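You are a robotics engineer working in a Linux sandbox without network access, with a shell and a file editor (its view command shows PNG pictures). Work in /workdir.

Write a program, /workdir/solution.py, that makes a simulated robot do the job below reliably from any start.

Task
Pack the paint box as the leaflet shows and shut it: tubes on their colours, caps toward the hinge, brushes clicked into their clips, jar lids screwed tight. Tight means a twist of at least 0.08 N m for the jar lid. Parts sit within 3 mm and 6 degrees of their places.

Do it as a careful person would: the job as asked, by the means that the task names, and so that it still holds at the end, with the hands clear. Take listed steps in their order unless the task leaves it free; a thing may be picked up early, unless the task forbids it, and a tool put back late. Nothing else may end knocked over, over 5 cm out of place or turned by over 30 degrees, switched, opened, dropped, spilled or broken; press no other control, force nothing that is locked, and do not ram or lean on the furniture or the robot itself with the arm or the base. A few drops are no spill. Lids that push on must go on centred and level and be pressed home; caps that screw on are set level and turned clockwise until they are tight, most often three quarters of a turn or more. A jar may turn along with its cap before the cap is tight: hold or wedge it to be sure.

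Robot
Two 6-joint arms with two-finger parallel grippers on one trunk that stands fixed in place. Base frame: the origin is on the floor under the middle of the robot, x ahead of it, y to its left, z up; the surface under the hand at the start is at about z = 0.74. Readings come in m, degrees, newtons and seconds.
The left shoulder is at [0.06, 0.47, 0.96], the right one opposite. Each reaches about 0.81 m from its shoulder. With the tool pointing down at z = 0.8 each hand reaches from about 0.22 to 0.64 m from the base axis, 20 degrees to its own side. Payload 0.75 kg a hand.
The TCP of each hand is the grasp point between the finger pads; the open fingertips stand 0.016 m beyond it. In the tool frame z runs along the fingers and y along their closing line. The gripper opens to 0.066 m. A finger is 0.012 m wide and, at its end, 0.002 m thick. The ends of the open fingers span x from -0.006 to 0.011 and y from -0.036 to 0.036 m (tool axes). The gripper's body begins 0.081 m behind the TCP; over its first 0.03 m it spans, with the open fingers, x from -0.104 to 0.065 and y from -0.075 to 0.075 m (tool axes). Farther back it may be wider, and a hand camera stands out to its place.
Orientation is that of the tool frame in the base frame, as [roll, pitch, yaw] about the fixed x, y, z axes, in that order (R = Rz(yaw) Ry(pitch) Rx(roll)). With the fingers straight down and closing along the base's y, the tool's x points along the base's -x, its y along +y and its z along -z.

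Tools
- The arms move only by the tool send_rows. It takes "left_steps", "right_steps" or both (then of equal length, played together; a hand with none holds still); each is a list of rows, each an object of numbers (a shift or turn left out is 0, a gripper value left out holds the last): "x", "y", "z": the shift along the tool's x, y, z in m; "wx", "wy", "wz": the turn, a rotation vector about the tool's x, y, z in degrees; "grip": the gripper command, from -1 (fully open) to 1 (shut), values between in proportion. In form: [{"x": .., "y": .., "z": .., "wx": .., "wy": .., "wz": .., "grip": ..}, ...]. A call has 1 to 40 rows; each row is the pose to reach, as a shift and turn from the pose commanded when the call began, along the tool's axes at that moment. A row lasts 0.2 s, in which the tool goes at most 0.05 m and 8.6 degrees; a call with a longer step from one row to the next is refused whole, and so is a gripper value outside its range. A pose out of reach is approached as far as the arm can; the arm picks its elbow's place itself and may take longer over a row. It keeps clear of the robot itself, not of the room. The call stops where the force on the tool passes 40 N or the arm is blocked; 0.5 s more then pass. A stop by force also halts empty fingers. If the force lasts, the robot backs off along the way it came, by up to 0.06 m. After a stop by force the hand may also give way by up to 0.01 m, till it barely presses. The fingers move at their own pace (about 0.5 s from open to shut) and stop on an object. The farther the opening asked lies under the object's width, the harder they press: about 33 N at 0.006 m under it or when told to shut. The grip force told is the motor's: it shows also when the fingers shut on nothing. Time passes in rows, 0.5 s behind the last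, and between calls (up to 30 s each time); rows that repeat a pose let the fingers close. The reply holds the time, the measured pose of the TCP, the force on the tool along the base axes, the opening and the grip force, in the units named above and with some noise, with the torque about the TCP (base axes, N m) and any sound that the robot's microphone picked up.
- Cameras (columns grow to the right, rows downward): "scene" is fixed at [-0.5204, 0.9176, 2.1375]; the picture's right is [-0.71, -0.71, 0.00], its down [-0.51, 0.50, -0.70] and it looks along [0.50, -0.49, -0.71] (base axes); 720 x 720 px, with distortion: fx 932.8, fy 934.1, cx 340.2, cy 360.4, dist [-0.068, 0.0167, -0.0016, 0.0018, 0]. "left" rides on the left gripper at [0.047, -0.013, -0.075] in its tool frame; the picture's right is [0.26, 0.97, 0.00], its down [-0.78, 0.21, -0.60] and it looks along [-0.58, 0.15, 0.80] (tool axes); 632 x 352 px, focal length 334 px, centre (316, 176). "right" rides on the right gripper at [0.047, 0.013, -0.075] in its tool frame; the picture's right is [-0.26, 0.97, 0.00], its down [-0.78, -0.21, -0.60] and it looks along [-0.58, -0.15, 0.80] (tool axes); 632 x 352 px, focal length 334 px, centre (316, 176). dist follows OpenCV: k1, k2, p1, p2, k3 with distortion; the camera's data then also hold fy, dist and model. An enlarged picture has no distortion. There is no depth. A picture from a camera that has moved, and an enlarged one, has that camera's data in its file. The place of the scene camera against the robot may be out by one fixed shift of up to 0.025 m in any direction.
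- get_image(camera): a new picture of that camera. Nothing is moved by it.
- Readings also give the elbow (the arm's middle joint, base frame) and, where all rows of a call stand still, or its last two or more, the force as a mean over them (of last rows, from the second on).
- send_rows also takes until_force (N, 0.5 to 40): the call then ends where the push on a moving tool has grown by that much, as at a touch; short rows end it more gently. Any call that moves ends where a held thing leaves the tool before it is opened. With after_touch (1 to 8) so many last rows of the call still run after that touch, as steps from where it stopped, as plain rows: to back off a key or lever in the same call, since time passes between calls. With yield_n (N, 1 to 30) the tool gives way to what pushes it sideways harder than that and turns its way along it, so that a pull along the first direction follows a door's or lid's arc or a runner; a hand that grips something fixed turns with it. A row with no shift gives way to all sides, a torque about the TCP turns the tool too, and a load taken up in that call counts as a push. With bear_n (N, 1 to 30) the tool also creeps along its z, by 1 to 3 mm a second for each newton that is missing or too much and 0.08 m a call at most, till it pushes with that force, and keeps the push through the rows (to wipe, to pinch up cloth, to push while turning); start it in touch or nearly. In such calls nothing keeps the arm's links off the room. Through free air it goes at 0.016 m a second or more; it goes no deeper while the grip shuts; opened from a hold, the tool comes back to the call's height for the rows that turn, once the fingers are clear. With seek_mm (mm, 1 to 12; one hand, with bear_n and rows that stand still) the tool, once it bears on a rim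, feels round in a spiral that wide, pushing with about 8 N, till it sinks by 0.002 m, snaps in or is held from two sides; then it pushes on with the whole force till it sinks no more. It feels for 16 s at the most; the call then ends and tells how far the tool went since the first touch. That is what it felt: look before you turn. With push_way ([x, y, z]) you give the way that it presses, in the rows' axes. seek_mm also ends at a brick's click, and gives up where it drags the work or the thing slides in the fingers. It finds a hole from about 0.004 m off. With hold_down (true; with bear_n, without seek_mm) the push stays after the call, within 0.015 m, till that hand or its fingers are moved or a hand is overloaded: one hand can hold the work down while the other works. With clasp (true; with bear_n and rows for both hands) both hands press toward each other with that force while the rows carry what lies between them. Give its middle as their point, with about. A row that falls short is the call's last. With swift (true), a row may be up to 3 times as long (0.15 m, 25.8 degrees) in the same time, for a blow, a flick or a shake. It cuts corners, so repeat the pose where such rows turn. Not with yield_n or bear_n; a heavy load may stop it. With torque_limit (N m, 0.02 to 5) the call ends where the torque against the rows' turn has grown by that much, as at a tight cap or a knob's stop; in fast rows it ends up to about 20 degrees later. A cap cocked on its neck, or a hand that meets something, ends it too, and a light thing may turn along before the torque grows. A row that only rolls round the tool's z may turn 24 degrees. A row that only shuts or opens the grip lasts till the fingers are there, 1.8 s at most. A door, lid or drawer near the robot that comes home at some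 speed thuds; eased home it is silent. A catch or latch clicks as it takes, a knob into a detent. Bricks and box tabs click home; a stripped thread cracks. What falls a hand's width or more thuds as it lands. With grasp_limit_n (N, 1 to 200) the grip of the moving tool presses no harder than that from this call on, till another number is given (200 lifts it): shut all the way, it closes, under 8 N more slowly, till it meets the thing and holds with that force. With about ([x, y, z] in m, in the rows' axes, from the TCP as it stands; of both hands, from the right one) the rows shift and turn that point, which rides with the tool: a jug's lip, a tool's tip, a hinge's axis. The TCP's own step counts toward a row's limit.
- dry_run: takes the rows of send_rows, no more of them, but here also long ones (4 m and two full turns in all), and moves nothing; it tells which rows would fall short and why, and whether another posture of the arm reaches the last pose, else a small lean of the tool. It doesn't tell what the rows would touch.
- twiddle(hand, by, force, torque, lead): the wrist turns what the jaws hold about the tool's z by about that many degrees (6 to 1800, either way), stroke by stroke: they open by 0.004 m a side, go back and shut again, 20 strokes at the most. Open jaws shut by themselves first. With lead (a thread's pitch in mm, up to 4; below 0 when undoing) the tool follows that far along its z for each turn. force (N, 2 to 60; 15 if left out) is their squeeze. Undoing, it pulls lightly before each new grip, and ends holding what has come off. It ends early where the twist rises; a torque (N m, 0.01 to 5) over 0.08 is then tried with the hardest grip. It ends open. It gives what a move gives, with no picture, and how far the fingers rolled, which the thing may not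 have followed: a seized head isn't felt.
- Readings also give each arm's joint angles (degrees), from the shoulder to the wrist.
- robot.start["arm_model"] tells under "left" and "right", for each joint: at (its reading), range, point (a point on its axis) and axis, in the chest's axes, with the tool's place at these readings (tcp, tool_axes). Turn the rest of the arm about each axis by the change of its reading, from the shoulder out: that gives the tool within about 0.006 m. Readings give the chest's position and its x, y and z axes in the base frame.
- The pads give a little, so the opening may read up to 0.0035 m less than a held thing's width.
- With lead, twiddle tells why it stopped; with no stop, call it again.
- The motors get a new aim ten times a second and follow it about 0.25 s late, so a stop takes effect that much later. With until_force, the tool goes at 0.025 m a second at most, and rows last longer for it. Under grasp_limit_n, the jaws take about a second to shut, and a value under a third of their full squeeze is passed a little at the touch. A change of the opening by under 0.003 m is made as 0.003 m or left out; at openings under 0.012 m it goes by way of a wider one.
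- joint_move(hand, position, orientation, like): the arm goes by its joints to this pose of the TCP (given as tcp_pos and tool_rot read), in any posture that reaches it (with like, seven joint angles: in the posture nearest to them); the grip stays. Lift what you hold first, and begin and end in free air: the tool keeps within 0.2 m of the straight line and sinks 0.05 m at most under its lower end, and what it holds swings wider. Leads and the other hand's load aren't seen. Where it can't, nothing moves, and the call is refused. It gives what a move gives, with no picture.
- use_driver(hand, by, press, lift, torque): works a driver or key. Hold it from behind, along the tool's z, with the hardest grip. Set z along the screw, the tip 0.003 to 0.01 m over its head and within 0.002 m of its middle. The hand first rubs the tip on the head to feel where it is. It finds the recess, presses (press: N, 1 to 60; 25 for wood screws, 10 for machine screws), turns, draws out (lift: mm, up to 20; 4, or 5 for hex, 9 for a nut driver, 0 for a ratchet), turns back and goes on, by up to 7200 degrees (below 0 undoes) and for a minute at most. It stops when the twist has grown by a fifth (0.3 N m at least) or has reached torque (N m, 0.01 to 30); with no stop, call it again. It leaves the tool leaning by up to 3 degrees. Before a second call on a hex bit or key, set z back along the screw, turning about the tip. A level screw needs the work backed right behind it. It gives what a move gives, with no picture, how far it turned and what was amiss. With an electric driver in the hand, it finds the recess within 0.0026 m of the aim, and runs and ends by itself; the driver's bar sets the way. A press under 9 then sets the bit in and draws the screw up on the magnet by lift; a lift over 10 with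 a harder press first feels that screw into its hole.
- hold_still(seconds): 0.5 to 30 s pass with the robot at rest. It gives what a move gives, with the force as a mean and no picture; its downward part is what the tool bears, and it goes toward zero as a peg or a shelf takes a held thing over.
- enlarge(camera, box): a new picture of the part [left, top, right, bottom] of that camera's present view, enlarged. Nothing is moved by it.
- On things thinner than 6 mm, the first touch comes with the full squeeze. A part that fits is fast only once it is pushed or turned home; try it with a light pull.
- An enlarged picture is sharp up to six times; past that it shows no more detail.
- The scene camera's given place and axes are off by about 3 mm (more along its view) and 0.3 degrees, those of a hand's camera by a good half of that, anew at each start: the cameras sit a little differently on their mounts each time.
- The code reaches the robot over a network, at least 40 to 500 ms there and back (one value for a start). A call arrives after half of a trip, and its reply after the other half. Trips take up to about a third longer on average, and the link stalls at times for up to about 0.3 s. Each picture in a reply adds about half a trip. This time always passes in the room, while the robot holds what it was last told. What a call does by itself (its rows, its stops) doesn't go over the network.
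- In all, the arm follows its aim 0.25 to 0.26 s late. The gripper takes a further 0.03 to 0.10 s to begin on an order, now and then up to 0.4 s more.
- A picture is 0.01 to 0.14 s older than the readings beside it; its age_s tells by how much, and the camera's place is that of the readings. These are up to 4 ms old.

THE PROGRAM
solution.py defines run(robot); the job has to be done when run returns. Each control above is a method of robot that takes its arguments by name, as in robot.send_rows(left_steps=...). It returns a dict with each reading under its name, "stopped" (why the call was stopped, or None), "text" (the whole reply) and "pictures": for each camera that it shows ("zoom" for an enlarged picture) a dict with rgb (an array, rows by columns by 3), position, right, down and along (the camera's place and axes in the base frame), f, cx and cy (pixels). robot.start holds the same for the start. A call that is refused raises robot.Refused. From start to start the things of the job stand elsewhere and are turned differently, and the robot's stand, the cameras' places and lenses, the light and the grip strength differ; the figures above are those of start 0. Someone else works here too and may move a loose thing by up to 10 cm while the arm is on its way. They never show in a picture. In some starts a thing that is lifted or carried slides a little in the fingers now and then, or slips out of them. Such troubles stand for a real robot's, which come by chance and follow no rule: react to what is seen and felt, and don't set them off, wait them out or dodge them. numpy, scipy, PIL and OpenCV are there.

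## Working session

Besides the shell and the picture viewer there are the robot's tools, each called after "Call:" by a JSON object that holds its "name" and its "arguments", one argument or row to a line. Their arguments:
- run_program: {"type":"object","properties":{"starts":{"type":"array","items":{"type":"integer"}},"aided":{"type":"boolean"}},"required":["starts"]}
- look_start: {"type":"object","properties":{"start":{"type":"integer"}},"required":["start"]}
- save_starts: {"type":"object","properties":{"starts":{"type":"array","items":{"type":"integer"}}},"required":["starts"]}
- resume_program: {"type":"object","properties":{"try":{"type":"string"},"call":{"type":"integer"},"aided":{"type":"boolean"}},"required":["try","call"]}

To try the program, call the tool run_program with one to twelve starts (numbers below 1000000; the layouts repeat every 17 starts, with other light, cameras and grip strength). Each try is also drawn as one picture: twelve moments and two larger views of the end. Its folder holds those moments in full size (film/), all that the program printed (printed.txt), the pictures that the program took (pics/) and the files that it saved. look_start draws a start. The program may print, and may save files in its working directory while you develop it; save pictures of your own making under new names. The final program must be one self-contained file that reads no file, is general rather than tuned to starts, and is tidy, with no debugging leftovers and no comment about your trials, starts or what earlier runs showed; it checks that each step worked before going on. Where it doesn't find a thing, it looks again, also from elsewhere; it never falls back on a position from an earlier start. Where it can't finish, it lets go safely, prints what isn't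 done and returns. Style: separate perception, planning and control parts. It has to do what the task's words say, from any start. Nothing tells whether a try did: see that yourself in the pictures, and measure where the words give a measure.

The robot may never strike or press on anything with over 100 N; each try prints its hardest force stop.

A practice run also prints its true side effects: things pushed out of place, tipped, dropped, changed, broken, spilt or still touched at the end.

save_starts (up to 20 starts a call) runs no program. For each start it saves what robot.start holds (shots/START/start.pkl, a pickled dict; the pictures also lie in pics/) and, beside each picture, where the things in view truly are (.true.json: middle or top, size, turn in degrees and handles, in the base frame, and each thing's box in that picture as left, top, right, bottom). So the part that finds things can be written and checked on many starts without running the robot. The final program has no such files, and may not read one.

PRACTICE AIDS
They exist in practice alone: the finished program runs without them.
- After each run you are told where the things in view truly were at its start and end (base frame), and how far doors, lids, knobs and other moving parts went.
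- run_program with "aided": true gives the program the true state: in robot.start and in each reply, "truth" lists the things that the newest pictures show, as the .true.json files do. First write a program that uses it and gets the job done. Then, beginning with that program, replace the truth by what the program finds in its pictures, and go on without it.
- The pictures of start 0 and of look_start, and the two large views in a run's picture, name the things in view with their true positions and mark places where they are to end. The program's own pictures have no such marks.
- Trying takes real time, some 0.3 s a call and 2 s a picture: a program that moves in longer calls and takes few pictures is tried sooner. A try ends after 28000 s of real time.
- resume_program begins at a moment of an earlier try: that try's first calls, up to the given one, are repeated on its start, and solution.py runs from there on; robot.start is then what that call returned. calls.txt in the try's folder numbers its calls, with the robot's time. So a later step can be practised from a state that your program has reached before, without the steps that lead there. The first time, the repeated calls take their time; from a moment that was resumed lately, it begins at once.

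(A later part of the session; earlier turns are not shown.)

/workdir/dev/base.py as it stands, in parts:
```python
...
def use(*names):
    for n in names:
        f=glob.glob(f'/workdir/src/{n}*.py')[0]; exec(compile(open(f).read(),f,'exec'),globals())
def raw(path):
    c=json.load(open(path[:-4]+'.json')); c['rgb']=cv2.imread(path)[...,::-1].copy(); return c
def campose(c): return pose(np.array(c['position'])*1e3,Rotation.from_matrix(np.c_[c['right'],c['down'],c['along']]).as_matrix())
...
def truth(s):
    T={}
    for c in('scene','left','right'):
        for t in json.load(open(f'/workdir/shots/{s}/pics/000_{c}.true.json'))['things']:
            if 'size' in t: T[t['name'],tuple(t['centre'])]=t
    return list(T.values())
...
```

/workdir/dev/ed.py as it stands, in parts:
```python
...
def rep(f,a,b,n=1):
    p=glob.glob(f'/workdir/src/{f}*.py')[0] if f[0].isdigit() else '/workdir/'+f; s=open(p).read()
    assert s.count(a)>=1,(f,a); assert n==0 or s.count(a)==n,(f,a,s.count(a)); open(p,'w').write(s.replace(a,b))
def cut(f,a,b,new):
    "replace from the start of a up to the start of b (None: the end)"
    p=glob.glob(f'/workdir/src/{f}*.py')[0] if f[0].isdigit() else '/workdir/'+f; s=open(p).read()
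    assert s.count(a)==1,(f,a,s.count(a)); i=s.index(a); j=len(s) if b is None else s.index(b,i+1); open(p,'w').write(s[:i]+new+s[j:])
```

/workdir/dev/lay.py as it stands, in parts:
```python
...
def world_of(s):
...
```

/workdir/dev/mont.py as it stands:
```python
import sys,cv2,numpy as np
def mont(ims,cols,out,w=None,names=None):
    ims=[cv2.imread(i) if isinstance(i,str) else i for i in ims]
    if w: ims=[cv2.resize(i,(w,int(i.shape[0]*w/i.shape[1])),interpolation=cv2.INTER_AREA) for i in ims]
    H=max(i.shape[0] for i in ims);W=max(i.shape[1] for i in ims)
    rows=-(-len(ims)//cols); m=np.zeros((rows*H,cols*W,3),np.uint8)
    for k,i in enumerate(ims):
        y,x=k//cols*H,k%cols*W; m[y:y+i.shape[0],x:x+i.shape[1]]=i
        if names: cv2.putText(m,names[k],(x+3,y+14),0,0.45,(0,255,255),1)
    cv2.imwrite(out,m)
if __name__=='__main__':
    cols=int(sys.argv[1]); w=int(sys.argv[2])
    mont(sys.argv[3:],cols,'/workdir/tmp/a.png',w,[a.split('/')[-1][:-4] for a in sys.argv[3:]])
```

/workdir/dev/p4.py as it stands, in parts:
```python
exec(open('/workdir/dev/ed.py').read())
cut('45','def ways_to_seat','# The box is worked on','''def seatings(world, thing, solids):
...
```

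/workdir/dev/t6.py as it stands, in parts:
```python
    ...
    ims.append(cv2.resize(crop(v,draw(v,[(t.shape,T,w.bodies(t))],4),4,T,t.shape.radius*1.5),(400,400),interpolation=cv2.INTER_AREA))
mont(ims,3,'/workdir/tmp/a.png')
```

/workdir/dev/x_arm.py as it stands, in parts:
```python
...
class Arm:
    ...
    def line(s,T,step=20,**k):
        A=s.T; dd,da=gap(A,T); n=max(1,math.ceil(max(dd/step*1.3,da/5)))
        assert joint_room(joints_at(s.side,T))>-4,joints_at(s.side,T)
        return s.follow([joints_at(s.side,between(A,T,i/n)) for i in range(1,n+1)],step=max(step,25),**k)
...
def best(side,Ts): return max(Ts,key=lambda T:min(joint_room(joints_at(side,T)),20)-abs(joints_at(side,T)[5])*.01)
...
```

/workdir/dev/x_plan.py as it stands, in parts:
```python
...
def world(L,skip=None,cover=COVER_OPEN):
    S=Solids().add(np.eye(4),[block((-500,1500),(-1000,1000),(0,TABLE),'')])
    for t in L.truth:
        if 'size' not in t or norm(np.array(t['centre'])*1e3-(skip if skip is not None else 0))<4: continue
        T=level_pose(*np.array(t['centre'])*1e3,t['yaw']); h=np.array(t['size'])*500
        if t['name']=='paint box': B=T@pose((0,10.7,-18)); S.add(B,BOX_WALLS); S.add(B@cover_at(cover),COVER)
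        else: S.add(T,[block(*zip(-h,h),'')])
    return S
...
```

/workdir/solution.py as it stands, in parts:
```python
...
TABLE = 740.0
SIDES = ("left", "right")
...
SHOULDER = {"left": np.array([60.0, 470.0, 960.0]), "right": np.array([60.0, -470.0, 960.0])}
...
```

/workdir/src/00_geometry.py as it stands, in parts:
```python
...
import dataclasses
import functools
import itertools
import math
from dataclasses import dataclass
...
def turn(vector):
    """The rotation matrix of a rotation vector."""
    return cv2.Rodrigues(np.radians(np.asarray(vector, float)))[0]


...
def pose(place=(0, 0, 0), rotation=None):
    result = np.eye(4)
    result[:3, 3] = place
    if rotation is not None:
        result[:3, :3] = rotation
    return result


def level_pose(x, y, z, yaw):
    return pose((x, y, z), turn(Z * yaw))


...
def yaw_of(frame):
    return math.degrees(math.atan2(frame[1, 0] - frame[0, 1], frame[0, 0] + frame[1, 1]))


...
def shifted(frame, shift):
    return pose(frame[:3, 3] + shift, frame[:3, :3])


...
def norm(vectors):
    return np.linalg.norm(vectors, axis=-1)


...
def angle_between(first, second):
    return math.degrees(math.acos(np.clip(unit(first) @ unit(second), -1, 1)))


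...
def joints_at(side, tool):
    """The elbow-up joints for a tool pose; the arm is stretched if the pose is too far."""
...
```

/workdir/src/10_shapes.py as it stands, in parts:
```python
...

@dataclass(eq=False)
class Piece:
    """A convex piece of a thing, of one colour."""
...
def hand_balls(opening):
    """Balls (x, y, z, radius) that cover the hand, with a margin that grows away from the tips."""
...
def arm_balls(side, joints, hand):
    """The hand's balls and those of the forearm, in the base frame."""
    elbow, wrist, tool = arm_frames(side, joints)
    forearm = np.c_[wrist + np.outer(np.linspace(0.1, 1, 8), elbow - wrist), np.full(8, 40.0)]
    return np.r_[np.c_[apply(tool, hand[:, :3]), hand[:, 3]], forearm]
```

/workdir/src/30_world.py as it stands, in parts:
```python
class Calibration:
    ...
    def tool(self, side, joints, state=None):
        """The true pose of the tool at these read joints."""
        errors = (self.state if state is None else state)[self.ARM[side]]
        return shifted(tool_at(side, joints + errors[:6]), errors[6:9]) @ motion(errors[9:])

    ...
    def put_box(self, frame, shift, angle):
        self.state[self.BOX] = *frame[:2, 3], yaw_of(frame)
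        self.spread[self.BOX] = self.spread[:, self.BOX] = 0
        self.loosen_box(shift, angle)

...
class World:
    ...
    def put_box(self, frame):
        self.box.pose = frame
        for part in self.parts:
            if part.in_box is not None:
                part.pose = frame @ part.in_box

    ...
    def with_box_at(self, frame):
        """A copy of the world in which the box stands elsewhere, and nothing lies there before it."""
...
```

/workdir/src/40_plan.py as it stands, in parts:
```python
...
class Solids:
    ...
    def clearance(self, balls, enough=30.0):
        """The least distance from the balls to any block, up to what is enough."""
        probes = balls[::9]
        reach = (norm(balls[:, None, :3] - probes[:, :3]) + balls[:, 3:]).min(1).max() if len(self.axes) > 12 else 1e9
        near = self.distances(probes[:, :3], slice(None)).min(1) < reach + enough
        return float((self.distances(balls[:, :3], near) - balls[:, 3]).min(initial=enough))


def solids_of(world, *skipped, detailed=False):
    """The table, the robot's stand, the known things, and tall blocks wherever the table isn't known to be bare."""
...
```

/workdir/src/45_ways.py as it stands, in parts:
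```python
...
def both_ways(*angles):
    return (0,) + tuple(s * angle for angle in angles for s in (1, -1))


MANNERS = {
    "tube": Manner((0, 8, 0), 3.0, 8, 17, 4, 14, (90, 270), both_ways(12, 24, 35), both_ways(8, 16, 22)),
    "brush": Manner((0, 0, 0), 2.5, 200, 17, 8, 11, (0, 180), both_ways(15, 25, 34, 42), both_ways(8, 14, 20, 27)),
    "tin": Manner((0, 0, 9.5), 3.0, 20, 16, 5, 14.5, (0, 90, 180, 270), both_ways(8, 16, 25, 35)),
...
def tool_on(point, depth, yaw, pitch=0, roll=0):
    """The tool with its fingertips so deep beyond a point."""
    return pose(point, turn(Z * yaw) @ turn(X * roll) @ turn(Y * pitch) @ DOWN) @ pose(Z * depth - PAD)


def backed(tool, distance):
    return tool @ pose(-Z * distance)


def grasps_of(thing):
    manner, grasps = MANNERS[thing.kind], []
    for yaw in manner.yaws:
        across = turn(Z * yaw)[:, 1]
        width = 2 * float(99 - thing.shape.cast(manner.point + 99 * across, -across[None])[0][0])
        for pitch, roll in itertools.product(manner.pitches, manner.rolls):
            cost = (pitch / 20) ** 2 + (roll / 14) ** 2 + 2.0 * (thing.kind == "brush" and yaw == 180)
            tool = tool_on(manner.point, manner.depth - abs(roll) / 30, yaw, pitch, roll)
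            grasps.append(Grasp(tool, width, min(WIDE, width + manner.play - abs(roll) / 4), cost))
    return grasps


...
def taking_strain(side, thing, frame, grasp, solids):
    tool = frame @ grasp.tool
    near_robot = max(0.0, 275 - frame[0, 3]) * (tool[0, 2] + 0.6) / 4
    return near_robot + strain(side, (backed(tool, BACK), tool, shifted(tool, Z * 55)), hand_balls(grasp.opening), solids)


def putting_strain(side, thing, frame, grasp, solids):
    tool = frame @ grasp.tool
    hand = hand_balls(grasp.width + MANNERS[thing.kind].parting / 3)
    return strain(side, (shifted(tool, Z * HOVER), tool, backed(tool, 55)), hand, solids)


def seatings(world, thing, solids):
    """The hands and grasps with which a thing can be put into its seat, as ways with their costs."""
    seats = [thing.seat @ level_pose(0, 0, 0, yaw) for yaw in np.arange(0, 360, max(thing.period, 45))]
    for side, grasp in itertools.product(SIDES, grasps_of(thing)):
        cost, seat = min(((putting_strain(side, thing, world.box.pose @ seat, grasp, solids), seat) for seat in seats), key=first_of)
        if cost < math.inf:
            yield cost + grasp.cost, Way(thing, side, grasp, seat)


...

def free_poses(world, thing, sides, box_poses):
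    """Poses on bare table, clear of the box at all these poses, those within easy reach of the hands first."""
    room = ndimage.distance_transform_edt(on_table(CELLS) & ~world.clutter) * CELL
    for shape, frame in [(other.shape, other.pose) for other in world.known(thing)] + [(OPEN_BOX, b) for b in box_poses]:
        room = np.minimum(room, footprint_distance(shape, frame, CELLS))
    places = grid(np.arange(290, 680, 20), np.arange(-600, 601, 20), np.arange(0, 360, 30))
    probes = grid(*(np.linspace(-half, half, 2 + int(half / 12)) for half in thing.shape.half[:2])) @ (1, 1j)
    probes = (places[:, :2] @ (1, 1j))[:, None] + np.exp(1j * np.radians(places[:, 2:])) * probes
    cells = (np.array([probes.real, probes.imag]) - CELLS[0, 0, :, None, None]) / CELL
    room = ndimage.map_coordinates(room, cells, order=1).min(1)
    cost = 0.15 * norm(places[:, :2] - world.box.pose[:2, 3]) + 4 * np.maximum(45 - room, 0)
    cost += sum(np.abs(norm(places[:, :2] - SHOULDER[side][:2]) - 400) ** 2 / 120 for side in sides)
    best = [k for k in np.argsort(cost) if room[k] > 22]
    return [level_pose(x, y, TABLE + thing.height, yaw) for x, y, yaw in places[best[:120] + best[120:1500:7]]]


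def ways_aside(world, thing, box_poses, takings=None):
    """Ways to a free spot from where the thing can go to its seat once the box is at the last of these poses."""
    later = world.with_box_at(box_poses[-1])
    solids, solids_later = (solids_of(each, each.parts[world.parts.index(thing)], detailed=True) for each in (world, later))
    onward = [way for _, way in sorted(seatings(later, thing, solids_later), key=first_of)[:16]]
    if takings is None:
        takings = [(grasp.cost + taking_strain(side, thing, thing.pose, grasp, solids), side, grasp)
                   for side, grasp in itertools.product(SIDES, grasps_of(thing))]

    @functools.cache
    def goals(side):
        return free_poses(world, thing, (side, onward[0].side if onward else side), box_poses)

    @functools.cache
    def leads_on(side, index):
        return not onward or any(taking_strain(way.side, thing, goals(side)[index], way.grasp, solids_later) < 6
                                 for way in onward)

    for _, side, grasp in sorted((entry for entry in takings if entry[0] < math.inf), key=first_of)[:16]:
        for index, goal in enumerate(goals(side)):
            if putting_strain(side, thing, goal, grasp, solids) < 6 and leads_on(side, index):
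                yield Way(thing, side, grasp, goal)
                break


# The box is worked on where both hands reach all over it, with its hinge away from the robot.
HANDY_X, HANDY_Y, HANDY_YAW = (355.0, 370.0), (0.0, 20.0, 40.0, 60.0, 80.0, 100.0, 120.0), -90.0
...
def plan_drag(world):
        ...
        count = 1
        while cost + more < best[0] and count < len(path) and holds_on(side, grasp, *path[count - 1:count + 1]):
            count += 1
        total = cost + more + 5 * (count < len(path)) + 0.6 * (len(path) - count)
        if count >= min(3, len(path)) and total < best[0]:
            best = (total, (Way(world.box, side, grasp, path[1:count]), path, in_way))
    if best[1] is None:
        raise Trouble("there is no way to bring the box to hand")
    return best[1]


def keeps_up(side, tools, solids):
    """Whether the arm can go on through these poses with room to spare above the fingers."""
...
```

```bash
cd /workdir && cat src/50*.py src/60*.py; cat dev/t7.py dev/lay.py dev/dbg.py dev/r1.py dev/base.py
```

```text
# ======================================================================================
# Control
# ======================================================================================


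class Link:
    """The calls to the robot and its latest readings, in millimetres."""

    def __init__(self, robot):
        self.robot, self.start, self.readings = robot, robot.start, robot.start

    def call(self, name, **arguments):
        try:
            reply = getattr(self.robot, name)(**arguments)
        except self.robot.Refused as refusal:
            raise Trouble(f"{name} was refused: {refusal}") from refusal
        if "left_tcp_pos" in reply:
            self.readings = reply
        return reply

    def picture(self, camera):
        return self.call("get_image", camera=camera)["pictures"][camera]

    def enlarged(self, camera, box):
        return self.call("enlarge", camera=camera, box=[int(edge) for edge in box])["pictures"]["zoom"]

    def read_tool(self, side):
        angles = Rotation.from_euler("xyz", self.readings[f"{side}_tool_rot"], degrees=True)
        return pose(1000 * np.array(self.readings[f"{side}_tcp_pos"]), angles.as_matrix())

    def joints(self, side):
        return joints_at(side, self.read_tool(side))

    def opening(self, side):
        return 1000 * self.readings[f"{side}_grip_width"]


class Lag:
    """How far each joint comes to rest short of its aim, by gravity and friction; refined with every free move."""

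    def __init__(self):
        self.sense = np.ones(6)
        self.factors = np.array([[0, 0.18, 0, 0], [-1.1, 1.05, -0.35, 0.12], [-0.15, 0.35, 0.1, 0.1],
                                 [0, 0.15, 0, 0], [0, 0.22, 0.1, 0], [0, 0.2, 0, 0]])
        self.spread = np.array([np.diag(np.square([0.3, 0.12, 0.1, 0.05]))] * 6)

    def terms(self, joints):
        upper, fore, hand = np.radians(np.cumsum(joints[[1, 2, 4]]))
        upper, fore, hand = 0.6 * math.cos(upper) + 3 * math.sin(upper), 3 * math.sin(fore), 2 * math.sin(hand)
        load = np.array([0, upper + 0.55 * fore + 0.2 * hand - 3.3, fore + 0.4 * hand - 2.3, 0, hand, 0])
        return np.c_[np.ones(6), self.sense, load, load * self.sense]

    def at(self, joints):
        return (self.terms(joints) * self.factors).sum(1)

    def learn(self, joints, lag, which):
        for k, terms in zip(np.flatnonzero(which), self.terms(joints)[which]):
            spread = self.spread[k]
            spread[0, 0] += 0.04 ** 2
            gain = spread @ terms / (terms @ spread @ terms + 0.17 ** 2)
            self.factors[k] += gain * (lag[k] - terms @ self.factors[k])
            self.spread[k] = spread - np.outer(gain, terms @ spread)


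class Arm:
    """Moves one arm to true poses. Its aim is the pose last commanded, as the robot reads poses."""
    STIFFNESS = np.array([0.75, 4.6, 3.96, 0.175, 0.65, 0.18])
    NOTICEABLE = np.array([0.04, 0.06, 0.08, 0.12, 0.1, 0.15])

    def __init__(self, link, side, calibration):
        self.link, self.side, self.calibration = link, side, calibration
        self.lag, self.aim = Lag(), link.read_tool(side)
        self.load = self.held = None

    @property
    def joints(self):
        return self.link.joints(self.side)

    @property
    def tool(self):
        return self.calibration.tool(self.side, self.joints)

    @property
    def opening(self):
        return self.link.opening(self.side)

    def rows_to(self, aims):
        sixes = (six_of(inverse(self.aim) @ aim) * (0.001, 0.001, 0.001, 1, 1, 1) for aim in aims)
        return [dict(zip(("x", "y", "z", "wx", "wy", "wz"), map(float, six))) for six in sixes]

    def send(self, aims, opening=None, expect_stop=False, **options):
        """Sends aims as rows. A stop or a pose out of reach makes the robot's aim the measured pose."""
        for first in range(0, len(aims), 40):
            rows = self.rows_to(aims[first:first + 40])
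            if opening is not None:
                rows = [dict(row, grip=float(np.clip(1 - 2 * opening / WIDE, -1, 1))) for row in rows]
            reply = self.link.call("send_rows", **{f"{self.side}_steps": rows}, **options)
            self.aim = aims[first + len(rows) - 1]
            if reply["stopped"] or "out of reach" in reply["text"]:
                self.aim = self.link.read_tool(self.side)
                if not (reply["stopped"] and expect_stop):
                    raise Trouble(reply["stopped"] or "a pose was out of reach")
                break
        return reply

    def set_aim(self):
        """Commands the present pose outright, in free air, so that the aim is known again."""
        aim = tool_at(self.side, self.joints + self.lag.factors[:, 0])
        self.link.call("joint_move", hand=self.side, position=list(aim[:3, 3] / 1000),
                       orientation=list(Rotation.from_matrix(aim[:3, :3]).as_euler("xyz", degrees=True)))
        self.aim = aim

    def aims_between(self, first, last, step):
        """Aims along a straight line in the joints, close enough together for one row each."""
        count = max(1, math.ceil(np.abs((last - first) / (3.2, 3.2, 4, 7.5, 7.5, 7.5)).max()))
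        while True:
            aims = [tool_at(self.side, joints) for joints in np.linspace(first, last, count + 1)]
            excess = (np.array(list(map(gap, aims, aims[1:]))) / (step, 8.2)).max()
            if excess <= 1:
                return aims[1:]
            count = max(count + 1, int(count * excess))

    def follow(self, path, opening=None, step=38, free=True, **options):
        """Goes through read joints, aiming beyond each by the lag expected there."""
        joints, aim, aims, run = self.joints, joints_at(self.side, self.aim), [], np.zeros(6)
        for target in path:
            moving = np.abs(target - joints) > self.NOTICEABLE
            sense = np.where(moving, np.sign(target - joints), self.lag.sense)
            run = np.where(sense == self.lag.sense, run, 0) + np.abs(target - joints) * moving
            self.lag.sense = sense
            joints, last, aim = np.where(moving, target, joints), aim, np.where(moving, target + self.lag.at(target), aim)
            aims += self.aims_between(last, aim, step)
        reply = self.send(aims + aims[-1:], opening, **options)
        if free:
            lag = aim - self.joints
            if np.abs(lag - self.lag.at(self.joints))[run > 0.1].max(initial=0) < 1.6:
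                self.lag.learn(self.joints, lag, run > 0.1)
        return reply

    def move(self, *tools, step=20, **options):
        """Goes in straight lines through true poses."""
        path = []
        for start, end in zip((self.tool,) + tools, tools):
            far, angle = gap(start, end)
            count = max(1, math.ceil(max(1.3 * far / step, angle / 5)))
            path += [self.calibration.joints(self.side, between(start, end, k / count)) for k in range(1, count + 1)]
        if min(map(joint_room, path[len(path) // 2:])) < -6:
            raise Trouble("a pose lies outside the arm's range")
        return self.follow(path, step=max(step, 25), **options)

    def settle(self, tool, within=0.8, tries=3):
        """Comes to rest at a true pose, in free air, by repeated small moves."""
        for _ in range(tries):
            if norm(apply(self.tool, PAD) - apply(tool, PAD)) < within and gap(self.tool, tool)[1] < 1:
                break
            self.move(tool)

    def grip(self, opening, force=None):
        return self.send([self.aim] * 2, opening, **({} if force is None else {"grasp_limit_n": force}))

    def sag_for(self, force):
        """The joint offsets with which the fingertips push with this force (N, base axes) on what stops them."""
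        joints = self.joints
        rates = np.array([apply(tool_at(self.side, joints + 0.01 * axis), PAD) for axis in np.eye(6)])
        rates = (rates - apply(tool_at(self.side, joints), PAD)) / 1000 / math.radians(0.01)
        return rates @ force / self.STIFFNESS

    def shift_aim(self, joints, rows=3, **options):
        """Moves the aim by so much in each joint, whatever the arm does."""
        first = joints_at(self.side, self.aim)
        aims = [tool_at(self.side, q) for q in np.linspace(first, first + joints, rows + 1)[1:]]
        return self.send(aims + aims[-1:], **options)

    def can_reach(self, tool):
        """Asks the robot whether its own body leaves room for a true pose."""
        last = self.calibration.joints(self.side, tool)
        aims = [tool_at(self.side, q) for q in np.linspace(self.joints, last, 7)[1:]]
        above = [shifted(aim, Z * 50) for aim in aims[:-1]]
        reply = self.link.call("dry_run", **{f"{self.side}_steps": self.rows_to(above + aims[-1:])})
        return "row 6" not in reply["text"]

# ======================================================================================
# The job
# ======================================================================================

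PARKED = {"left": np.array([30.0, -22, 112, 0, 90, 0]), "right": np.array([-30.0, -22, 112, 0, 90, 0])}


class Worker:
    """Getting about and looking round."""

    def __init__(self, robot):
        self.link, self.world = Link(robot), World()
        self.calibration = self.world.calibration
        self.eyes = Eyes(self.link, self.world)
        self.arms = {side: Arm(self.link, side, self.calibration) for side in SIDES}

    def travel(self, arm, tool, opening=None):
        """Takes an arm by a free way to a true pose, with the other arm out of the way."""
        other = self.arms[SIDES[arm.side == "left"]]
        if other.joints[0] * (1 if other.side == "left" else -1) < -8 and abs(tool[1, 3]) < 400:
            self.park(other)
        hand = hand_balls(max(arm.opening, opening or 0))
        if arm.load is not None:
            hand = with_load(hand, arm.load, arm.held)
        way = route(arm.side, joints_at(arm.side, arm.tool), joints_at(arm.side, tool), hand, solids_of(self.world, arm.load))
        arm.follow([self.calibration.joints(arm.side, tool_at(arm.side, joints)) for joints in way], opening)

    def park(self, arm):
        self.travel(arm, tool_at(arm.side, PARKED[arm.side]))

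    def look_at(self, points, distance, sides=SIDES, used=None):
        """A view of the points by the hand that sees them best, from elsewhere than the views used so far."""
        used = {side: [] for side in SIDES} if used is None else used
        solids = solids_of(self.world)
        options = [(*viewpoint(side, self.eyes.masks[side], points, distance, self.arms[side].joints, self.world, solids,
                               used[side]), side) for side in sides]
        tool, _, side = max(options, key=lambda option: option[1])
        if tool is None:
            raise Trouble("no hand can look there")
        used[side].append(joints_at(side, tool))
        self.travel(self.arms[side], tool, WIDE)
        return self.eyes.hand_view(side)

    def box_points(self):
        return apply(self.world.box.pose, grid((-140, -70, 0, 70, 140), (-100, -50, 0, 50, 100), (20,)))

    def get_ready(self):
        """Lifts the hands clear, finds the box, and calibrates each hand on its fingers and on the box."""
        for arm in self.arms.values():
            arm.set_aim()
            raised = arm.joints - (0, 18, 0, 0, 0, 0)
            arm.follow([raised, np.r_[raised[0], PARKED[arm.side][1:5] - (0, 8, 0, 0), raised[5]], PARKED[arm.side]], WIDE)
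        if not any(self.eyes.find_box() for _ in range(3)):
            raise Trouble("the box is not to be seen")
        for side in SIDES:
            used, sights, mounted = {side: []}, 0, self.eyes.calibrate_mount(side)
            for distance in (380, 340, 300, 360, 260, 320, 380):
                view = self.look_at(self.box_points(), distance, [side], used)
                if not mounted:
                    mounted = self.eyes.calibrate_mount(side)
                    continue
                if self.eyes.see_box(view):
                    sights += 1
                    self.eyes.see_bare_table(view)
                if sights == 4:
                    break
            if sights < 2:
                raise Trouble(f"the {side} hand doesn't find the box")

    def survey(self, wanted, views=12):
        """Looks over the table, least seen parts first, till the wanted things are found and little is unseen."""
        world, used = self.world, {side: [] for side in SIDES}
        for _ in range(views):
            world.unseen[footprint_distance(BOX, world.box.pose, CELLS) < 0] = 0
            need = ndimage.gaussian_filter(world.unseen, 60 / CELL, mode="constant")
            if need.max() < 0.2 and all(thing.pose is not None for thing in wanted):
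                return
            side = min(SIDES, key=lambda s: self.arms[s].joints[0] * (1 if s == "left" else -1))
            near = need * np.where(CELLS[..., 1] * (1 if side == "left" else -1) > 0, 1.6, 1)
            middle = CELLS[np.unravel_index(near.argmax(), need.shape)]
            cells = np.argwhere((norm(CELLS - middle) < 190) & (world.unseen > 0.25 * world.unseen[norm(CELLS - middle) < 90].max()))
            points = at_level(CELLS[tuple(cells[::len(cells) // 60 + 1].T)], TABLE)
            world.unseen[norm(CELLS - middle) < 90] *= 0.4
            self.eyes.take_stock(self.look_at(points, 380, [SIDES[int(middle[1] < 0)]], used))
exec(open('/workdir/dev/lay.py').read())
def gs(g): return f"{np.round(apply(g.tool,PAD)[:2])} t{angle_between(g.tool[:3,2],-Z):.0f}"
for s in map(int,sys.argv[1:]):
    out=0; w=world_of(s); t0=time.time(); print('==',s,w.box.pose[:2,3],round(yaw_of(w.box.pose)),'missing',[str(t) for t in [w.rest]+w.parts if t.pose is None])
    try:
        for k in range(12):
            if is_handy(w.box.pose): break
            way,path,inway=plan_drag(w)
            if inway:
                t=inway[0]; a=next(ways_aside(w,t,path),None); print('  aside',t,t.pose[:2,3],'->',a and (a.side,a.goal[:2,3],gs(a.grasp)),'%.0fs'%(time.time()-t0))
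                w.put(t,a.goal,2); continue
            print('  drag',way.side,gs(way.grasp),len(way.goal),'of',len(path)-1,way.goal[-1][:2,3],round(yaw_of(way.goal[-1])),'%.0fs'%(time.time()-t0)); w.put_box(way.goal[-1])
        out=[]
        for t in w.parts:
            if t.pose is None: continue
            ws=ways_to_seat(w,t)
            if not ws:
                a=next(ways_aside(w,t,[w.box.pose]),None); out.append(f'[relay {t} {t.pose[:2,3].round()} {a and a.goal[:2,3]}]'); w.put(t,a.goal,2); ws=ways_to_seat(w,t)
            out.append(f'{ws[0].side[0]}{angle_between(ws[0].grasp.tool[:3,2],-Z):.0f}/{len(ws)}'); w.put(t,w.box.pose@t.seat,1)
        print('  ',*out,plan_shutting(w),'%.0fs'%(time.time()-t0))
    except Exception as e: print('  FAIL',repr(e),locals().get('out'))
exec(open('/workdir/dev/base.py').read())
use('10','20','25','30','40','45')
def world_of(s):
    w=World(); TR=truth(s); w.put_box(tpose([t for t in TR if t['name']=='paint box'][0]))
    w.mark_clear(on_table(CELLS)&~((CELLS[...,0]>600)&(CELLS[...,1]<30)&(CELLS[...,1]>-430)&(CELLS[...,0]>690)))
    for t in w.parts:
        nm={'tube':t.colour+' paint tube','brush':t.colour+' paint brush','jar':'wax jar','tin':'tack tin','lid':'jar lid'}[t.kind]
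        x=[x for x in TR if x['name']==nm]
        if x: TR.remove(x[0]); w.put(t,tpose(x[0]),2)
    w.put_rest(); return w

import pickle,time
np.set_printoptions(precision=1,suppress=True,linewidth=190)
class D: n=0; truth=[]; pic=0; t0=time.time(); snaps=[]; verbose=1
_call=Link.call
def _dcall(s,name,**k):
    r=_call(s,name,**k); D.n+=1
    if r.get('pictures'):
        D.pic+=1; D.truth=r.get('truth') or []
        if hasattr(D,'w'):
            w=D.w.world; p=list(r['pictures'].values())[0]
            D.snaps.append(dict(n=D.n,cam=k['camera'],pos=list(p['position']),readings={a:b for a,b in s.readings.items() if a not in('pictures','truth','arm_model')},truth=D.truth,cal=(w.calibration.state.copy(),w.calibration.spread.astype('f8'),dict(w.calibration.mount)),things=[(t.pose,t.doubt,t.in_box,t.packed,t.seat) for t in [w.box,w.rest]+w.parts],cover=w.cover,clear=np.packbits(w.clear),held={a.side:(a.load and w.parts.index(a.load),a.held) for a in D.w.arms.values()}))
    else:
        notes=[l[:150] for l in r['text'].split('\n') if not l.startswith(('left_','right_','chest','time',"left j","right j","stops so"))]
        if notes and (name!='dry_run' or 'short' in r['text']): print("   !",D.n,name,notes)
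    return r
Link.call=_dcall
def tru(thing,frame):
    nm={'tube':thing.colour+' paint tube','brush':thing.colour+' paint brush','jar':'wax jar','tin':'tack tin','lid':'jar lid','box':'paint box','rest':'-'}[thing.kind]
    ts=[t for t in D.truth if t['name']==nm]
    if not ts: return None
    t=min(ts,key=lambda t:norm(np.array(t['centre'])*1e3-frame[:3,3])); T=level_pose(*np.array(t['centre'])*1e3,t['yaw'])
    return T@pose((0,10.7,-18)) if thing.kind=='box' else T
def err(thing,frame):
    T=None if frame is None else tru(thing,frame)
    return '' if T is None else np.r_[frame[:3,3]-T[:3,3],wrap(yaw_of(frame)-yaw_of(T),thing.period)]
_fe=fit_edges
def fit_edges(view,shape,guess,*a,**k):
    f=_fe(view,shape,guess,*a,**k); D.fit=f
    if shape in(BOX,OPEN_BOX) and D.verbose: print(f'     [{D.n}] boxfit {f.support:.2f} {f.count}',six_of(inverse(guess)@f.pose),err(D.w.world.box,f.pose))
    return f
_cf=Eyes.confirm
def _dcf(s,view,thing,guess,*a,**k):
    r=_cf(s,view,thing,guess,*a,**k); f=D.fit; sc,sh=colour_scores(view,thing,f.pose,np.zeros((1,3)),s.world.bodies(thing))
    if D.verbose>1 or r is None and D.verbose: print(f'     [{D.n}] {"ok " if r is not None else "NO "}{thing} sup {f.support:.2f} n {f.count} col {sc[0]:.2f} sh {sh[0]:.2f}',f.pose[:3,3],err(thing,f.pose))
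    return r
Eyes.confirm=_dcf
_wi=Worker.__init__
def _dwi(s,robot): _wi(s,robot); D.w=s
Worker.__init__=_dwi
def dsave(): pickle.dump(D.snaps,open('snaps.pkl','wb')); print('calls',D.n,'pics',D.pic,'real %.0f cpu %.0f'%(time.time()-D.t0,time.process_time()),'sim',D.w.link.readings['time'])
def run(robot):
    w=Worker(robot); D.verbose=2
    try:
        w.get_ready(); print('ready',D.n,time.process_time()); w.survey([w.world.rest]+w.world.parts); w.link.picture('scene')
        print(w.calibration.state[:15],w.calibration.state[15:],sep='\n'); print('ERR box',err(w.world.box,w.world.box.pose),*[f'{t}:{"MISSING" if t.pose is None else err(t,t.pose)}' for t in w.world.parts],w.world.rest.pose is not None)
    finally: dsave()
import glob,json,pickle,sys,time,os
sys.path.insert(0,'/workdir/dev')
from mont import mont
def use(*names):
    for n in names:
        f=glob.glob(f'/workdir/src/{n}*.py')[0]; exec(compile(open(f).read(),f,'exec'),globals())
def raw(path):
    c=json.load(open(path[:-4]+'.json')); c['rgb']=cv2.imread(path)[...,::-1].copy(); return c
def campose(c): return pose(np.array(c['position'])*1e3,Rotation.from_matrix(np.c_[c['right'],c['down'],c['along']]).as_matrix())
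def toolof(st,s): return pose(np.array(st[s+'_tcp_pos'])*1e3,Rotation.from_euler('xyz',st[s+'_tool_rot'],degrees=True).as_matrix())
use('00')
np.set_printoptions(precision=2,suppress=True,linewidth=170)
def shape_of(name):
    w=name.split()
    if w[-1]=='tube': return SH.setdefault(name,None) or SH.__setitem__(name,tube_shape(w[0])) or SH[name]
    if w[-1]=='brush': return SH.setdefault(name,None) or SH.__setitem__(name,brush_shape(w[0])) or SH[name]
    return {'wax jar':JAR,'tack tin':TIN,'jar lid':LID,'paint box':BOX}[name]
SH={}
def tpose(t):
    T=level_pose(*np.array(t['centre'])*1e3,t['yaw']); return T@pose((0,10.7,-18)) if t['name']=='paint box' else T
def truth(s):
    T={}
    for c in('scene','left','right'):
        for t in json.load(open(f'/workdir/shots/{s}/pics/000_{c}.true.json'))['things']:
            if 'size' in t: T[t['name'],tuple(t['centre'])]=t
    return list(T.values())
def draw(v,fits=(),k=1,mask=True):
    im=np.clip(v.rgb*v.gain,0,255).astype('u1')[...,::-1].copy()
    if k!=1: im=cv2.resize(im,None,fx=k,fy=k,interpolation=cv2.INTER_CUBIC)
    if mask: cv2.drawContours(im,[c*k for c in cv2.findContours(v.free,cv2.RETR_LIST,1)[0]],-1,(255,0,255),1)
    for shape,T,others in fits:
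        for u in v.project(apply(T,outline_of(v,shape,T,others).points)): cv2.circle(im,tuple(np.round(((u+.5)*k-.5)*16).astype(int)),10,(0,255,0),-1,16,4)
    return im
```

```bash
cd /workdir && cat dev/t8.py; cat > dev/t8.py <<'EOF'
exec(open('/workdir/dev/lay.py').read())
for s,name,box in ((7,'white tube',(355,40)),(8,'white tube',(355,40)),(12,'orange tube',None),(14,'blue tube',(355,120)),(2,'black brush',(355,40)),(11,'black brush',(355,120))):
    w=world_of(s); t=[t for t in w.parts if str(t)==name][0]
    if box: w.put_box(level_pose(*box,TABLE,-90))
    so=solids_of(w,t,detailed=True)
    tk=[(g.cost+taking_strain(sd,t,t.pose,g,so),sd,g) for sd,g in itertools.product(SIDES,grasps_of(t))]
    ok=[e for e in sorted(tk,key=first_of) if e[0]<math.inf]
    print(s,name,t.pose[:2,3],round(yaw_of(t.pose)),'takings',len(ok),[(round(c,1),sd[0],round(angle_between(g.tool[:3,2],-Z))) for c,sd,g in ok[:5]],'seatings',len(list(seatings(w,t,so))), 'dist',[round(norm(t.pose[:2,3]-SHOULDER[sd][:2])) for sd in SIDES])
    if ok:
        c,sd,g=ok[0]; goals=free_poses(w,t,(sd,sd),[w.box.pose]); ps=[putting_strain(sd,t,x,g,so) for x in goals]; print('   goals',len(goals),'best put',np.sort(ps)[:5])
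EOF
python3 dev/t8.py
```

```text
exec(open('/workdir/dev/lay.py').read())
w=world_of(12); w.put_box(level_pose(365,40,TABLE,-90))
for t in w.parts: t.pose=None
for k in (0,1,3,6):
  t=w.tubes[k]; S=solids_of(w,t,detailed=True)
  for op in (19,22,24):
    print(k,op,[round(S.clearance(arm_balls('left',joints_at('left',w.box.pose@t.seat@tool_on((0,8,0),3,270,0,r)),hand_balls(op)),9),1) for r in(-28,-22,-18,-15,-8,0,8,15,18,22,28)])
7 white tube [635. 151.] 118 takings 0 [] seatings 12 dist [658, 846]
8 white tube [722. 221.] -164 takings 0 [] seatings 12 dist [707, 957]
12 orange tube [670. 205.] 138 takings 0 [] seatings 64 dist [665, 910]
14 blue tube [576. 258.] 48 takings 0 [] seatings 88 dist [558, 892]
2 black brush [ 547. -219.] -1 takings 46 [(np.float64(0.0), 'r', 0), (np.float64(0.3), 'r', 8), (np.float64(0.6), 'r', 15), (np.float64(0.9), 'r', 17), (np.float64(0.9), 'r', 17)] seatings 55 dist [844, 548]
   goals 224 best put [0. 0. 0. 0. 0.]
11 black brush [ 360. -134.] -19 takings 149 [(np.float64(0.0), 'r', 0), (np.float64(0.3), 'r', 8), (np.float64(0.3), 'r', 8), (np.float64(0.6), 'r', 15), (np.float64(0.6), 'r', 15)] seatings 44 dist [674, 450]
   goals 318 best put [0. 0. 0. 0. 0.]
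```

```bash
cd /workdir && cat dev/ed.py && cat > tmp/e.py <<'EOF'
exec(open('/workdir/dev/ed.py').read())
rep('00','import functools\n','import functools\nimport heapq\n')
rep('45','''both_ways(12, 24, 35), both_ways(8, 16, 22)),''','''both_ways(12, 24, 35, 46), both_ways(8, 16, 22, 29)),''')
rep('45','''both_ways(15, 25, 34, 42), both_ways(8, 14, 20, 27)),''','''both_ways(15, 25, 34, 42), both_ways(8, 14, 20)),''')
rep('45','''            tool = tool_on(manner.point, manner.depth - abs(roll) / 30, yaw, pitch, roll)
''','''            depth = manner.depth - abs(roll) / 30 - abs(pitch) / 25
            tool = tool_on(manner.point, depth, yaw, pitch, roll)
''')
cut('45','def seatings(world','def free_poses','''def cheapest_first(options, further_cost):
    """Goes through (cost, option) pairs by total cost; the further cost is worked out only when it is needed."""
    waiting = []
    for index, (cost, option) in enumerate(sorted(options, key=first_of) + [(math.inf, None)]):
        while waiting and waiting[0][0] <= cost:
            yield heapq.heappop(waiting)[2]
        if option is not None and (total := cost + further_cost(option)) < math.inf:
            heapq.heappush(waiting, (total, index, option))


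def seats_of(thing):
    """The poses in the box that will do for a thing, each with a cost. A brush is round, so it may be rolled."""
    if thing.kind == "brush":
        return [(abs(roll) / 1.5, thing.seat @ pose(rotation=turn(X * roll))) for roll in both_ways(10, 20, 30)]
    return [(0, thing.seat @ level_pose(0, 0, 0, yaw)) for yaw in np.arange(0, 360, max(thing.period, 45))]


def ways_to_seat(world, thing, from_here=True):
    """The ways to put a thing into its seat, the best first; from here: those that can take it where it lies."""
    solids = solids_of(world, thing, detailed=True)

    @functools.cache
    def taking(side, grasp):
        return taking_strain(side, thing, thing.pose, grasp, solids) if from_here else 0.0

    def further_cost(way):
        cost = taking(way.side, way.grasp)
        if cost < math.inf:
            cost += putting_strain(way.side, thing, world.box.pose @ way.goal, way.grasp, solids)
        return cost

    choices = itertools.product(SIDES, grasps_of(thing), seats_of(thing))
    return cheapest_first([(grasp.cost + cost, Way(thing, side, grasp, seat)) for side, grasp, (cost, seat) in choices],
                          further_cost)


def takings(world, thing):
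    """The hands and grasps that can take a thing where it lies, the best first."""
    solids = solids_of(world, thing, detailed=True)
    return cheapest_first([(grasp.cost, (side, grasp)) for side in SIDES for grasp in grasps_of(thing)],
                          lambda option: taking_strain(option[0], thing, thing.pose, option[1], solids))


''')
cut('45','def ways_aside(','# The box is worked on','''def ways_aside(world, thing, box_poses, holds=None):
    """Ways to a free spot from where the thing can go to its seat once the box is at the last of these poses."""
    later = world.with_box_at(box_poses[-1])
    twin = later.parts[world.parts.index(thing)]
    solids, solids_later = solids_of(world, thing, detailed=True), solids_of(later, twin, detailed=True)
    onward = list(itertools.islice(ways_to_seat(later, twin, from_here=False), 16))

    @functools.cache
    def goals(side):
        return free_poses(world, thing, (side, onward[0].side if onward else side), box_poses)

    @functools.cache
    def leads_on(side, index):
        return not onward or any(taking_strain(way.side, thing, goals(side)[index], way.grasp, solids_later) < 6
                                 for way in onward)

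    for side, grasp in itertools.islice(holds or takings(world, thing), 16):
        costs = ((putting_strain(side, thing, goal, grasp, solids), index) for index, goal in enumerate(goals(side)))
        index = next((index for cost, index in costs if cost < 7.5 and leads_on(side, index)), None)
        if index is not None:
            yield Way(thing, side, grasp, goals(side)[index])


def cut_off(world, box):
    """The loose parts that can be taken now but not with the box at that pose."""
    later = world.with_box_at(box)
    return [part for part, twin in zip(world.parts, later.parts) if twin.pose is not None and twin.in_box is None
            and not any(takings(later, twin)) and any(takings(world, part))]


''')
rep('45','''@dataclass
class Grasp:''','''@dataclass(eq=False)
class Grasp:''')
rep('45','''    return best[1]


def keeps_up''','''    way, path, in_way = best[1]
    return way, path, in_way or cut_off(world, path[-1])


def keeps_up''')
EOF
python3 tmp/e.py && python3 - <<'EOF'
import re
s=open('/workdir/dev/t7.py').read()
s=s.replace("ws=ways_to_seat(w,t)\n","ws=list(itertools.islice(ways_to_seat(w,t),1))\n").replace("/{len(ws)}","{'R' if abs(ws[0].goal[2,1])>.01 else ''}").replace("f'{ws[0].side[0]}{angle_between(ws[0].grasp.tool[:3,2],-Z):.0f}{'R' if abs(ws[0].goal[2,1])>.01 else ''}'","f'{ws[0].side[0]}{angle_between(ws[0].grasp.tool[:3,2],-Z):.0f}'+'R'*int(abs(ws[0].goal[2,1])>.01)")
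open('/workdir/dev/t7.py','w').write(s)
EOF
(python3 dev/t7.py 2 7 8 > tmp/o1 2>&1 &  python3 dev/t7.py 11 12 14 > tmp/o2 2>&1; wait; cat tmp/o1 tmp/o2)
```

```text
import glob
def rep(f,a,b,n=1):
    p=glob.glob(f'/workdir/src/{f}*.py')[0] if f[0].isdigit() else '/workdir/'+f; s=open(p).read()
    assert s.count(a)>=1,(f,a); assert n==0 or s.count(a)==n,(f,a,s.count(a)); open(p,'w').write(s.replace(a,b))
def cut(f,a,b,new):
    "replace from the start of a up to the start of b (None: the end)"
    p=glob.glob(f'/workdir/src/{f}*.py')[0] if f[0].isdigit() else '/workdir/'+f; s=open(p).read()
    assert s.count(a)==1,(f,a,s.count(a)); i=s.index(a); j=len(s) if b is None else s.index(b,i+1); open(p,'w').write(s[:i]+new+s[j:])
== 2 [502.7   13.81] -91 missing []
  aside yellow tube [324. 115.] -> ('left', array([450., 320.]), '[0. 8.] t0') 3s
  drag left [-92. -16.] t0 4 of 4 [370.  40.] -90 5s
   [relay white tube [585. 222.] [290. 240.]] l20 l0 l24 l0 l0 l0 l12 r17 r25 r20R r8 r0 r0 r0 r0 ('left', [-1, 195, 45, -1]) 12s
== 7 [524.7 -67. ] -90 missing []
  aside yellow tube [429. 190.] -> ('left', array([430., 320.]), '[0. 8.] t0') 3s
  aside red tube [ 324. -134.] -> ('right', array([ 290., -360.]), '[0. 8.] t0') 5s
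  aside jar [ 323. -239.] -> ('right', array([ 430., -480.]), '[0. 0.] t0') 7s
  aside white tube [635. 151.] -> ('left', array([450., 520.]), '[-0.  7.] t29') 10s
  drag right [  7. -65.] t0 6 of 6 [370.  40.] -90 11s
   l20 l0 l8 r8 l0 l25 l8 r20 r26 r28 r35 r0 r25 r0 r24 ('left', [-1, 195, 45, -1]) 16s
== 8 [569.31 -45.63] 88 missing []
  aside red tube [461. 178.] -> ('left', array([470., 380.]), '[0. 8.] t0') 2s
  aside yellow tube [610. 170.] -> ('left', array([490., 520.]), '[-0.  7.] t24') 6s
  drag right [-144.    0.] t0 10 of 17 [425.  20.] -1 9s
  drag left [-59. -16.] t0 5 of 5 [370.  20.] -90 12s
  FAIL AttributeError("'NoneType' object has no attribute 'goal'") ['[relay white tube [722. 221.] None]']
== 11 [459.7  127.19] -89 missing []
  drag left [  7. -16.] t0 3 of 3 [355. 120.] -90 3s
   l16 l12 l0 l0 l24 l8 l0 r36 l34 l35R r16 r0 r0 r0 r0 ('left', [-1, 195, 45, -1]) 12s
== 12 [375.69  74.37] -88 missing []
   l16 l0 l29 l12 l0 l8 l8 r36 r28 r36 r8 r0 r0 r0 r12 ('left', [-1, 195, 45, -1]) 8s
== 14 [521.33  59.57] 9 missing []
  aside white tube [433. 314.] -> ('left', array([410., 520.]), '[0. 8.] t0') 3s
  aside red tube [318. 266.] -> ('left', array([350., 540.]), '[-0.  9.] t25') 5s
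  aside blue tube [576. 258.] -> ('left', array([610., 480.]), '[-0.  7.] t36') 9s
  aside tin [ 634. -145.] -> ('right', array([ 430., -320.]), '[-0. -1.] t35') 12s
  drag left [-92. -16.] t0 11 of 11 [370.  60.] -90 14s
   l20 l0 l0 l12 l0 l0 l14 r28 r25 r28 r8 r8 r35 r0 r0 ('left', [-1, 195, 45, -1]) 20s
```

```bash
cd /workdir && cat > dev/t8.py <<'EOF'
exec(open('/workdir/dev/lay.py').read())
w=world_of(8); t=w.tubes[0]; w.put_box(level_pose(370,20,TABLE,-90))
so=solids_of(w,t,detailed=True)
for g in grasps_of(t):
    T=t.pose@g.tool; qs=[joints_at('left',x) for x in (backed(T,BACK),T,shifted(T,Z*55))]
    if min(map(joint_room,qs))>-3: print(round(g.cost,1),qs[1],round(min(map(joint_room,qs)),1),[round(so.clearance(arm_balls('left',q,hand_balls(g.opening)),9),1) for q in qs])
for x in truth(8): 
    if x['centre'][0]>.6: print(x['name'],x['centre'],x.get('size'))
EOF
python3 dev/t8.py
```

```text
5.7 [-20.2   67.83  40.79  -6.71  34.77  64.35] -2.8 [9.0, -6.8, -6.8]
7.4 [-16.69  65.86  48.35 -34.56  28.21  91.9 ] -0.9 [9.0, -7.7, -7.7]
9.6 [-13.27  67.32  50.11 -62.41  31.48 119.66] -2.3 [9.0, -10.6, -10.6]
5.7 [ -19.66   67.26   42.42   -7.47   33.78 -114.52] -2.3 [9.0, -6.1, -6.1]
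7.4 [-16.15  65.9   48.94 -35.77  27.98 -86.49] -0.9 [9.0, -8.1, -8.1]
9.6 [-12.76  67.82  49.91 -62.94  31.74 -59.45] -2.8 [9.0, -12.1, -12.1]
white paint tube [0.722, 0.221, 0.749] [0.027, 0.098, 0.019]
yellow paint tube [0.61, 0.17, 0.749] [0.027, 0.098, 0.019]
blue paint tube [0.618, 0.398, 0.749] [0.027, 0.098, 0.019]
tack tin [0.657, -0.386, 0.759] [0.034, 0.05, 0.038]
```

View /workdir/shots/8/pics/000_scene.png

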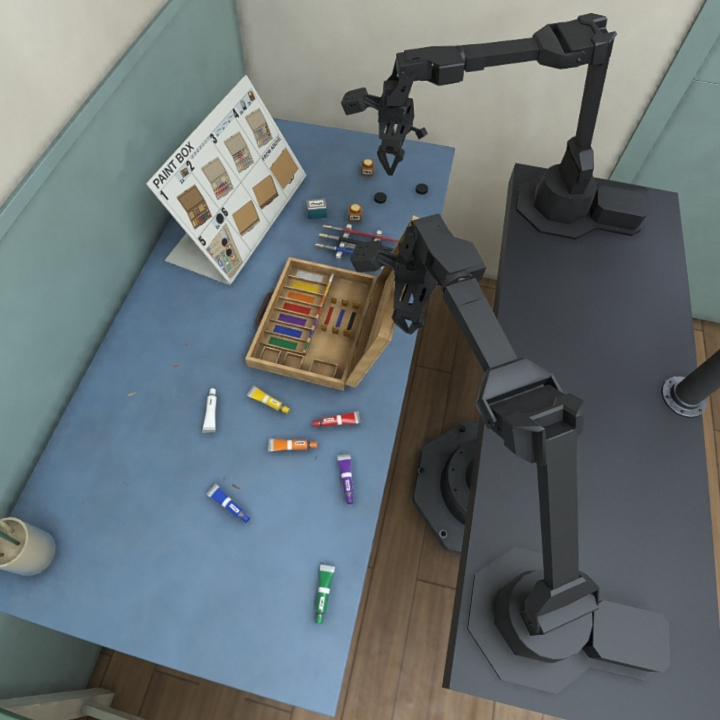

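```bash
cd /workdir && cat > dev/t9.py <<'EOF'
exec(open('/workdir/dev/base.py').read())
use('10','20','25','30')
ims=[]
for s in range(17):
    c=raw(f'shots/{s}/pics/000_scene.png'); cam=campose(c)
    xs,ys=np.arange(1100,100,-4.),np.arange(900,-900,-4.)
    P=np.stack(np.broadcast_arrays(xs[:,None],ys[None],740.),-1).reshape(-1,3); L=(P-cam[:3,3])@cam[:3,:3]
    uv=cv2.projectPoints(L,np.zeros(3),np.zeros(3),np.array([[c['f'],0,c['cx']],[0,c.get('fy',c['f']),c['cy']],[0,0,1]]),np.array(c['dist']))[0].reshape(len(xs),len(ys),2).astype('f4')
    im=cv2.remap(c['rgb'],uv,None,cv2.INTER_LINEAR)
    for x in (215,730): cv2.line(im,(0,int((1100-x)/4)),(449,int((1100-x)/4)),(255,0,0),1)
    for y in (-620,620): cv2.line(im,(int((900-y)/4),0),(int((900-y)/4),249),(255,0,0),1)
    cv2.putText(im,str(s),(5,20),0,.7,(255,255,0),2); ims.append(im[...,::-1])
ims+= [ims[0]*0]*3
cv2.imwrite('tmp/a.png',np.vstack([np.hstack(ims[k:k+4]) for k in range(0,20,4)]))
EOF
python3 dev/t9.py
```

```text
(no output)
```

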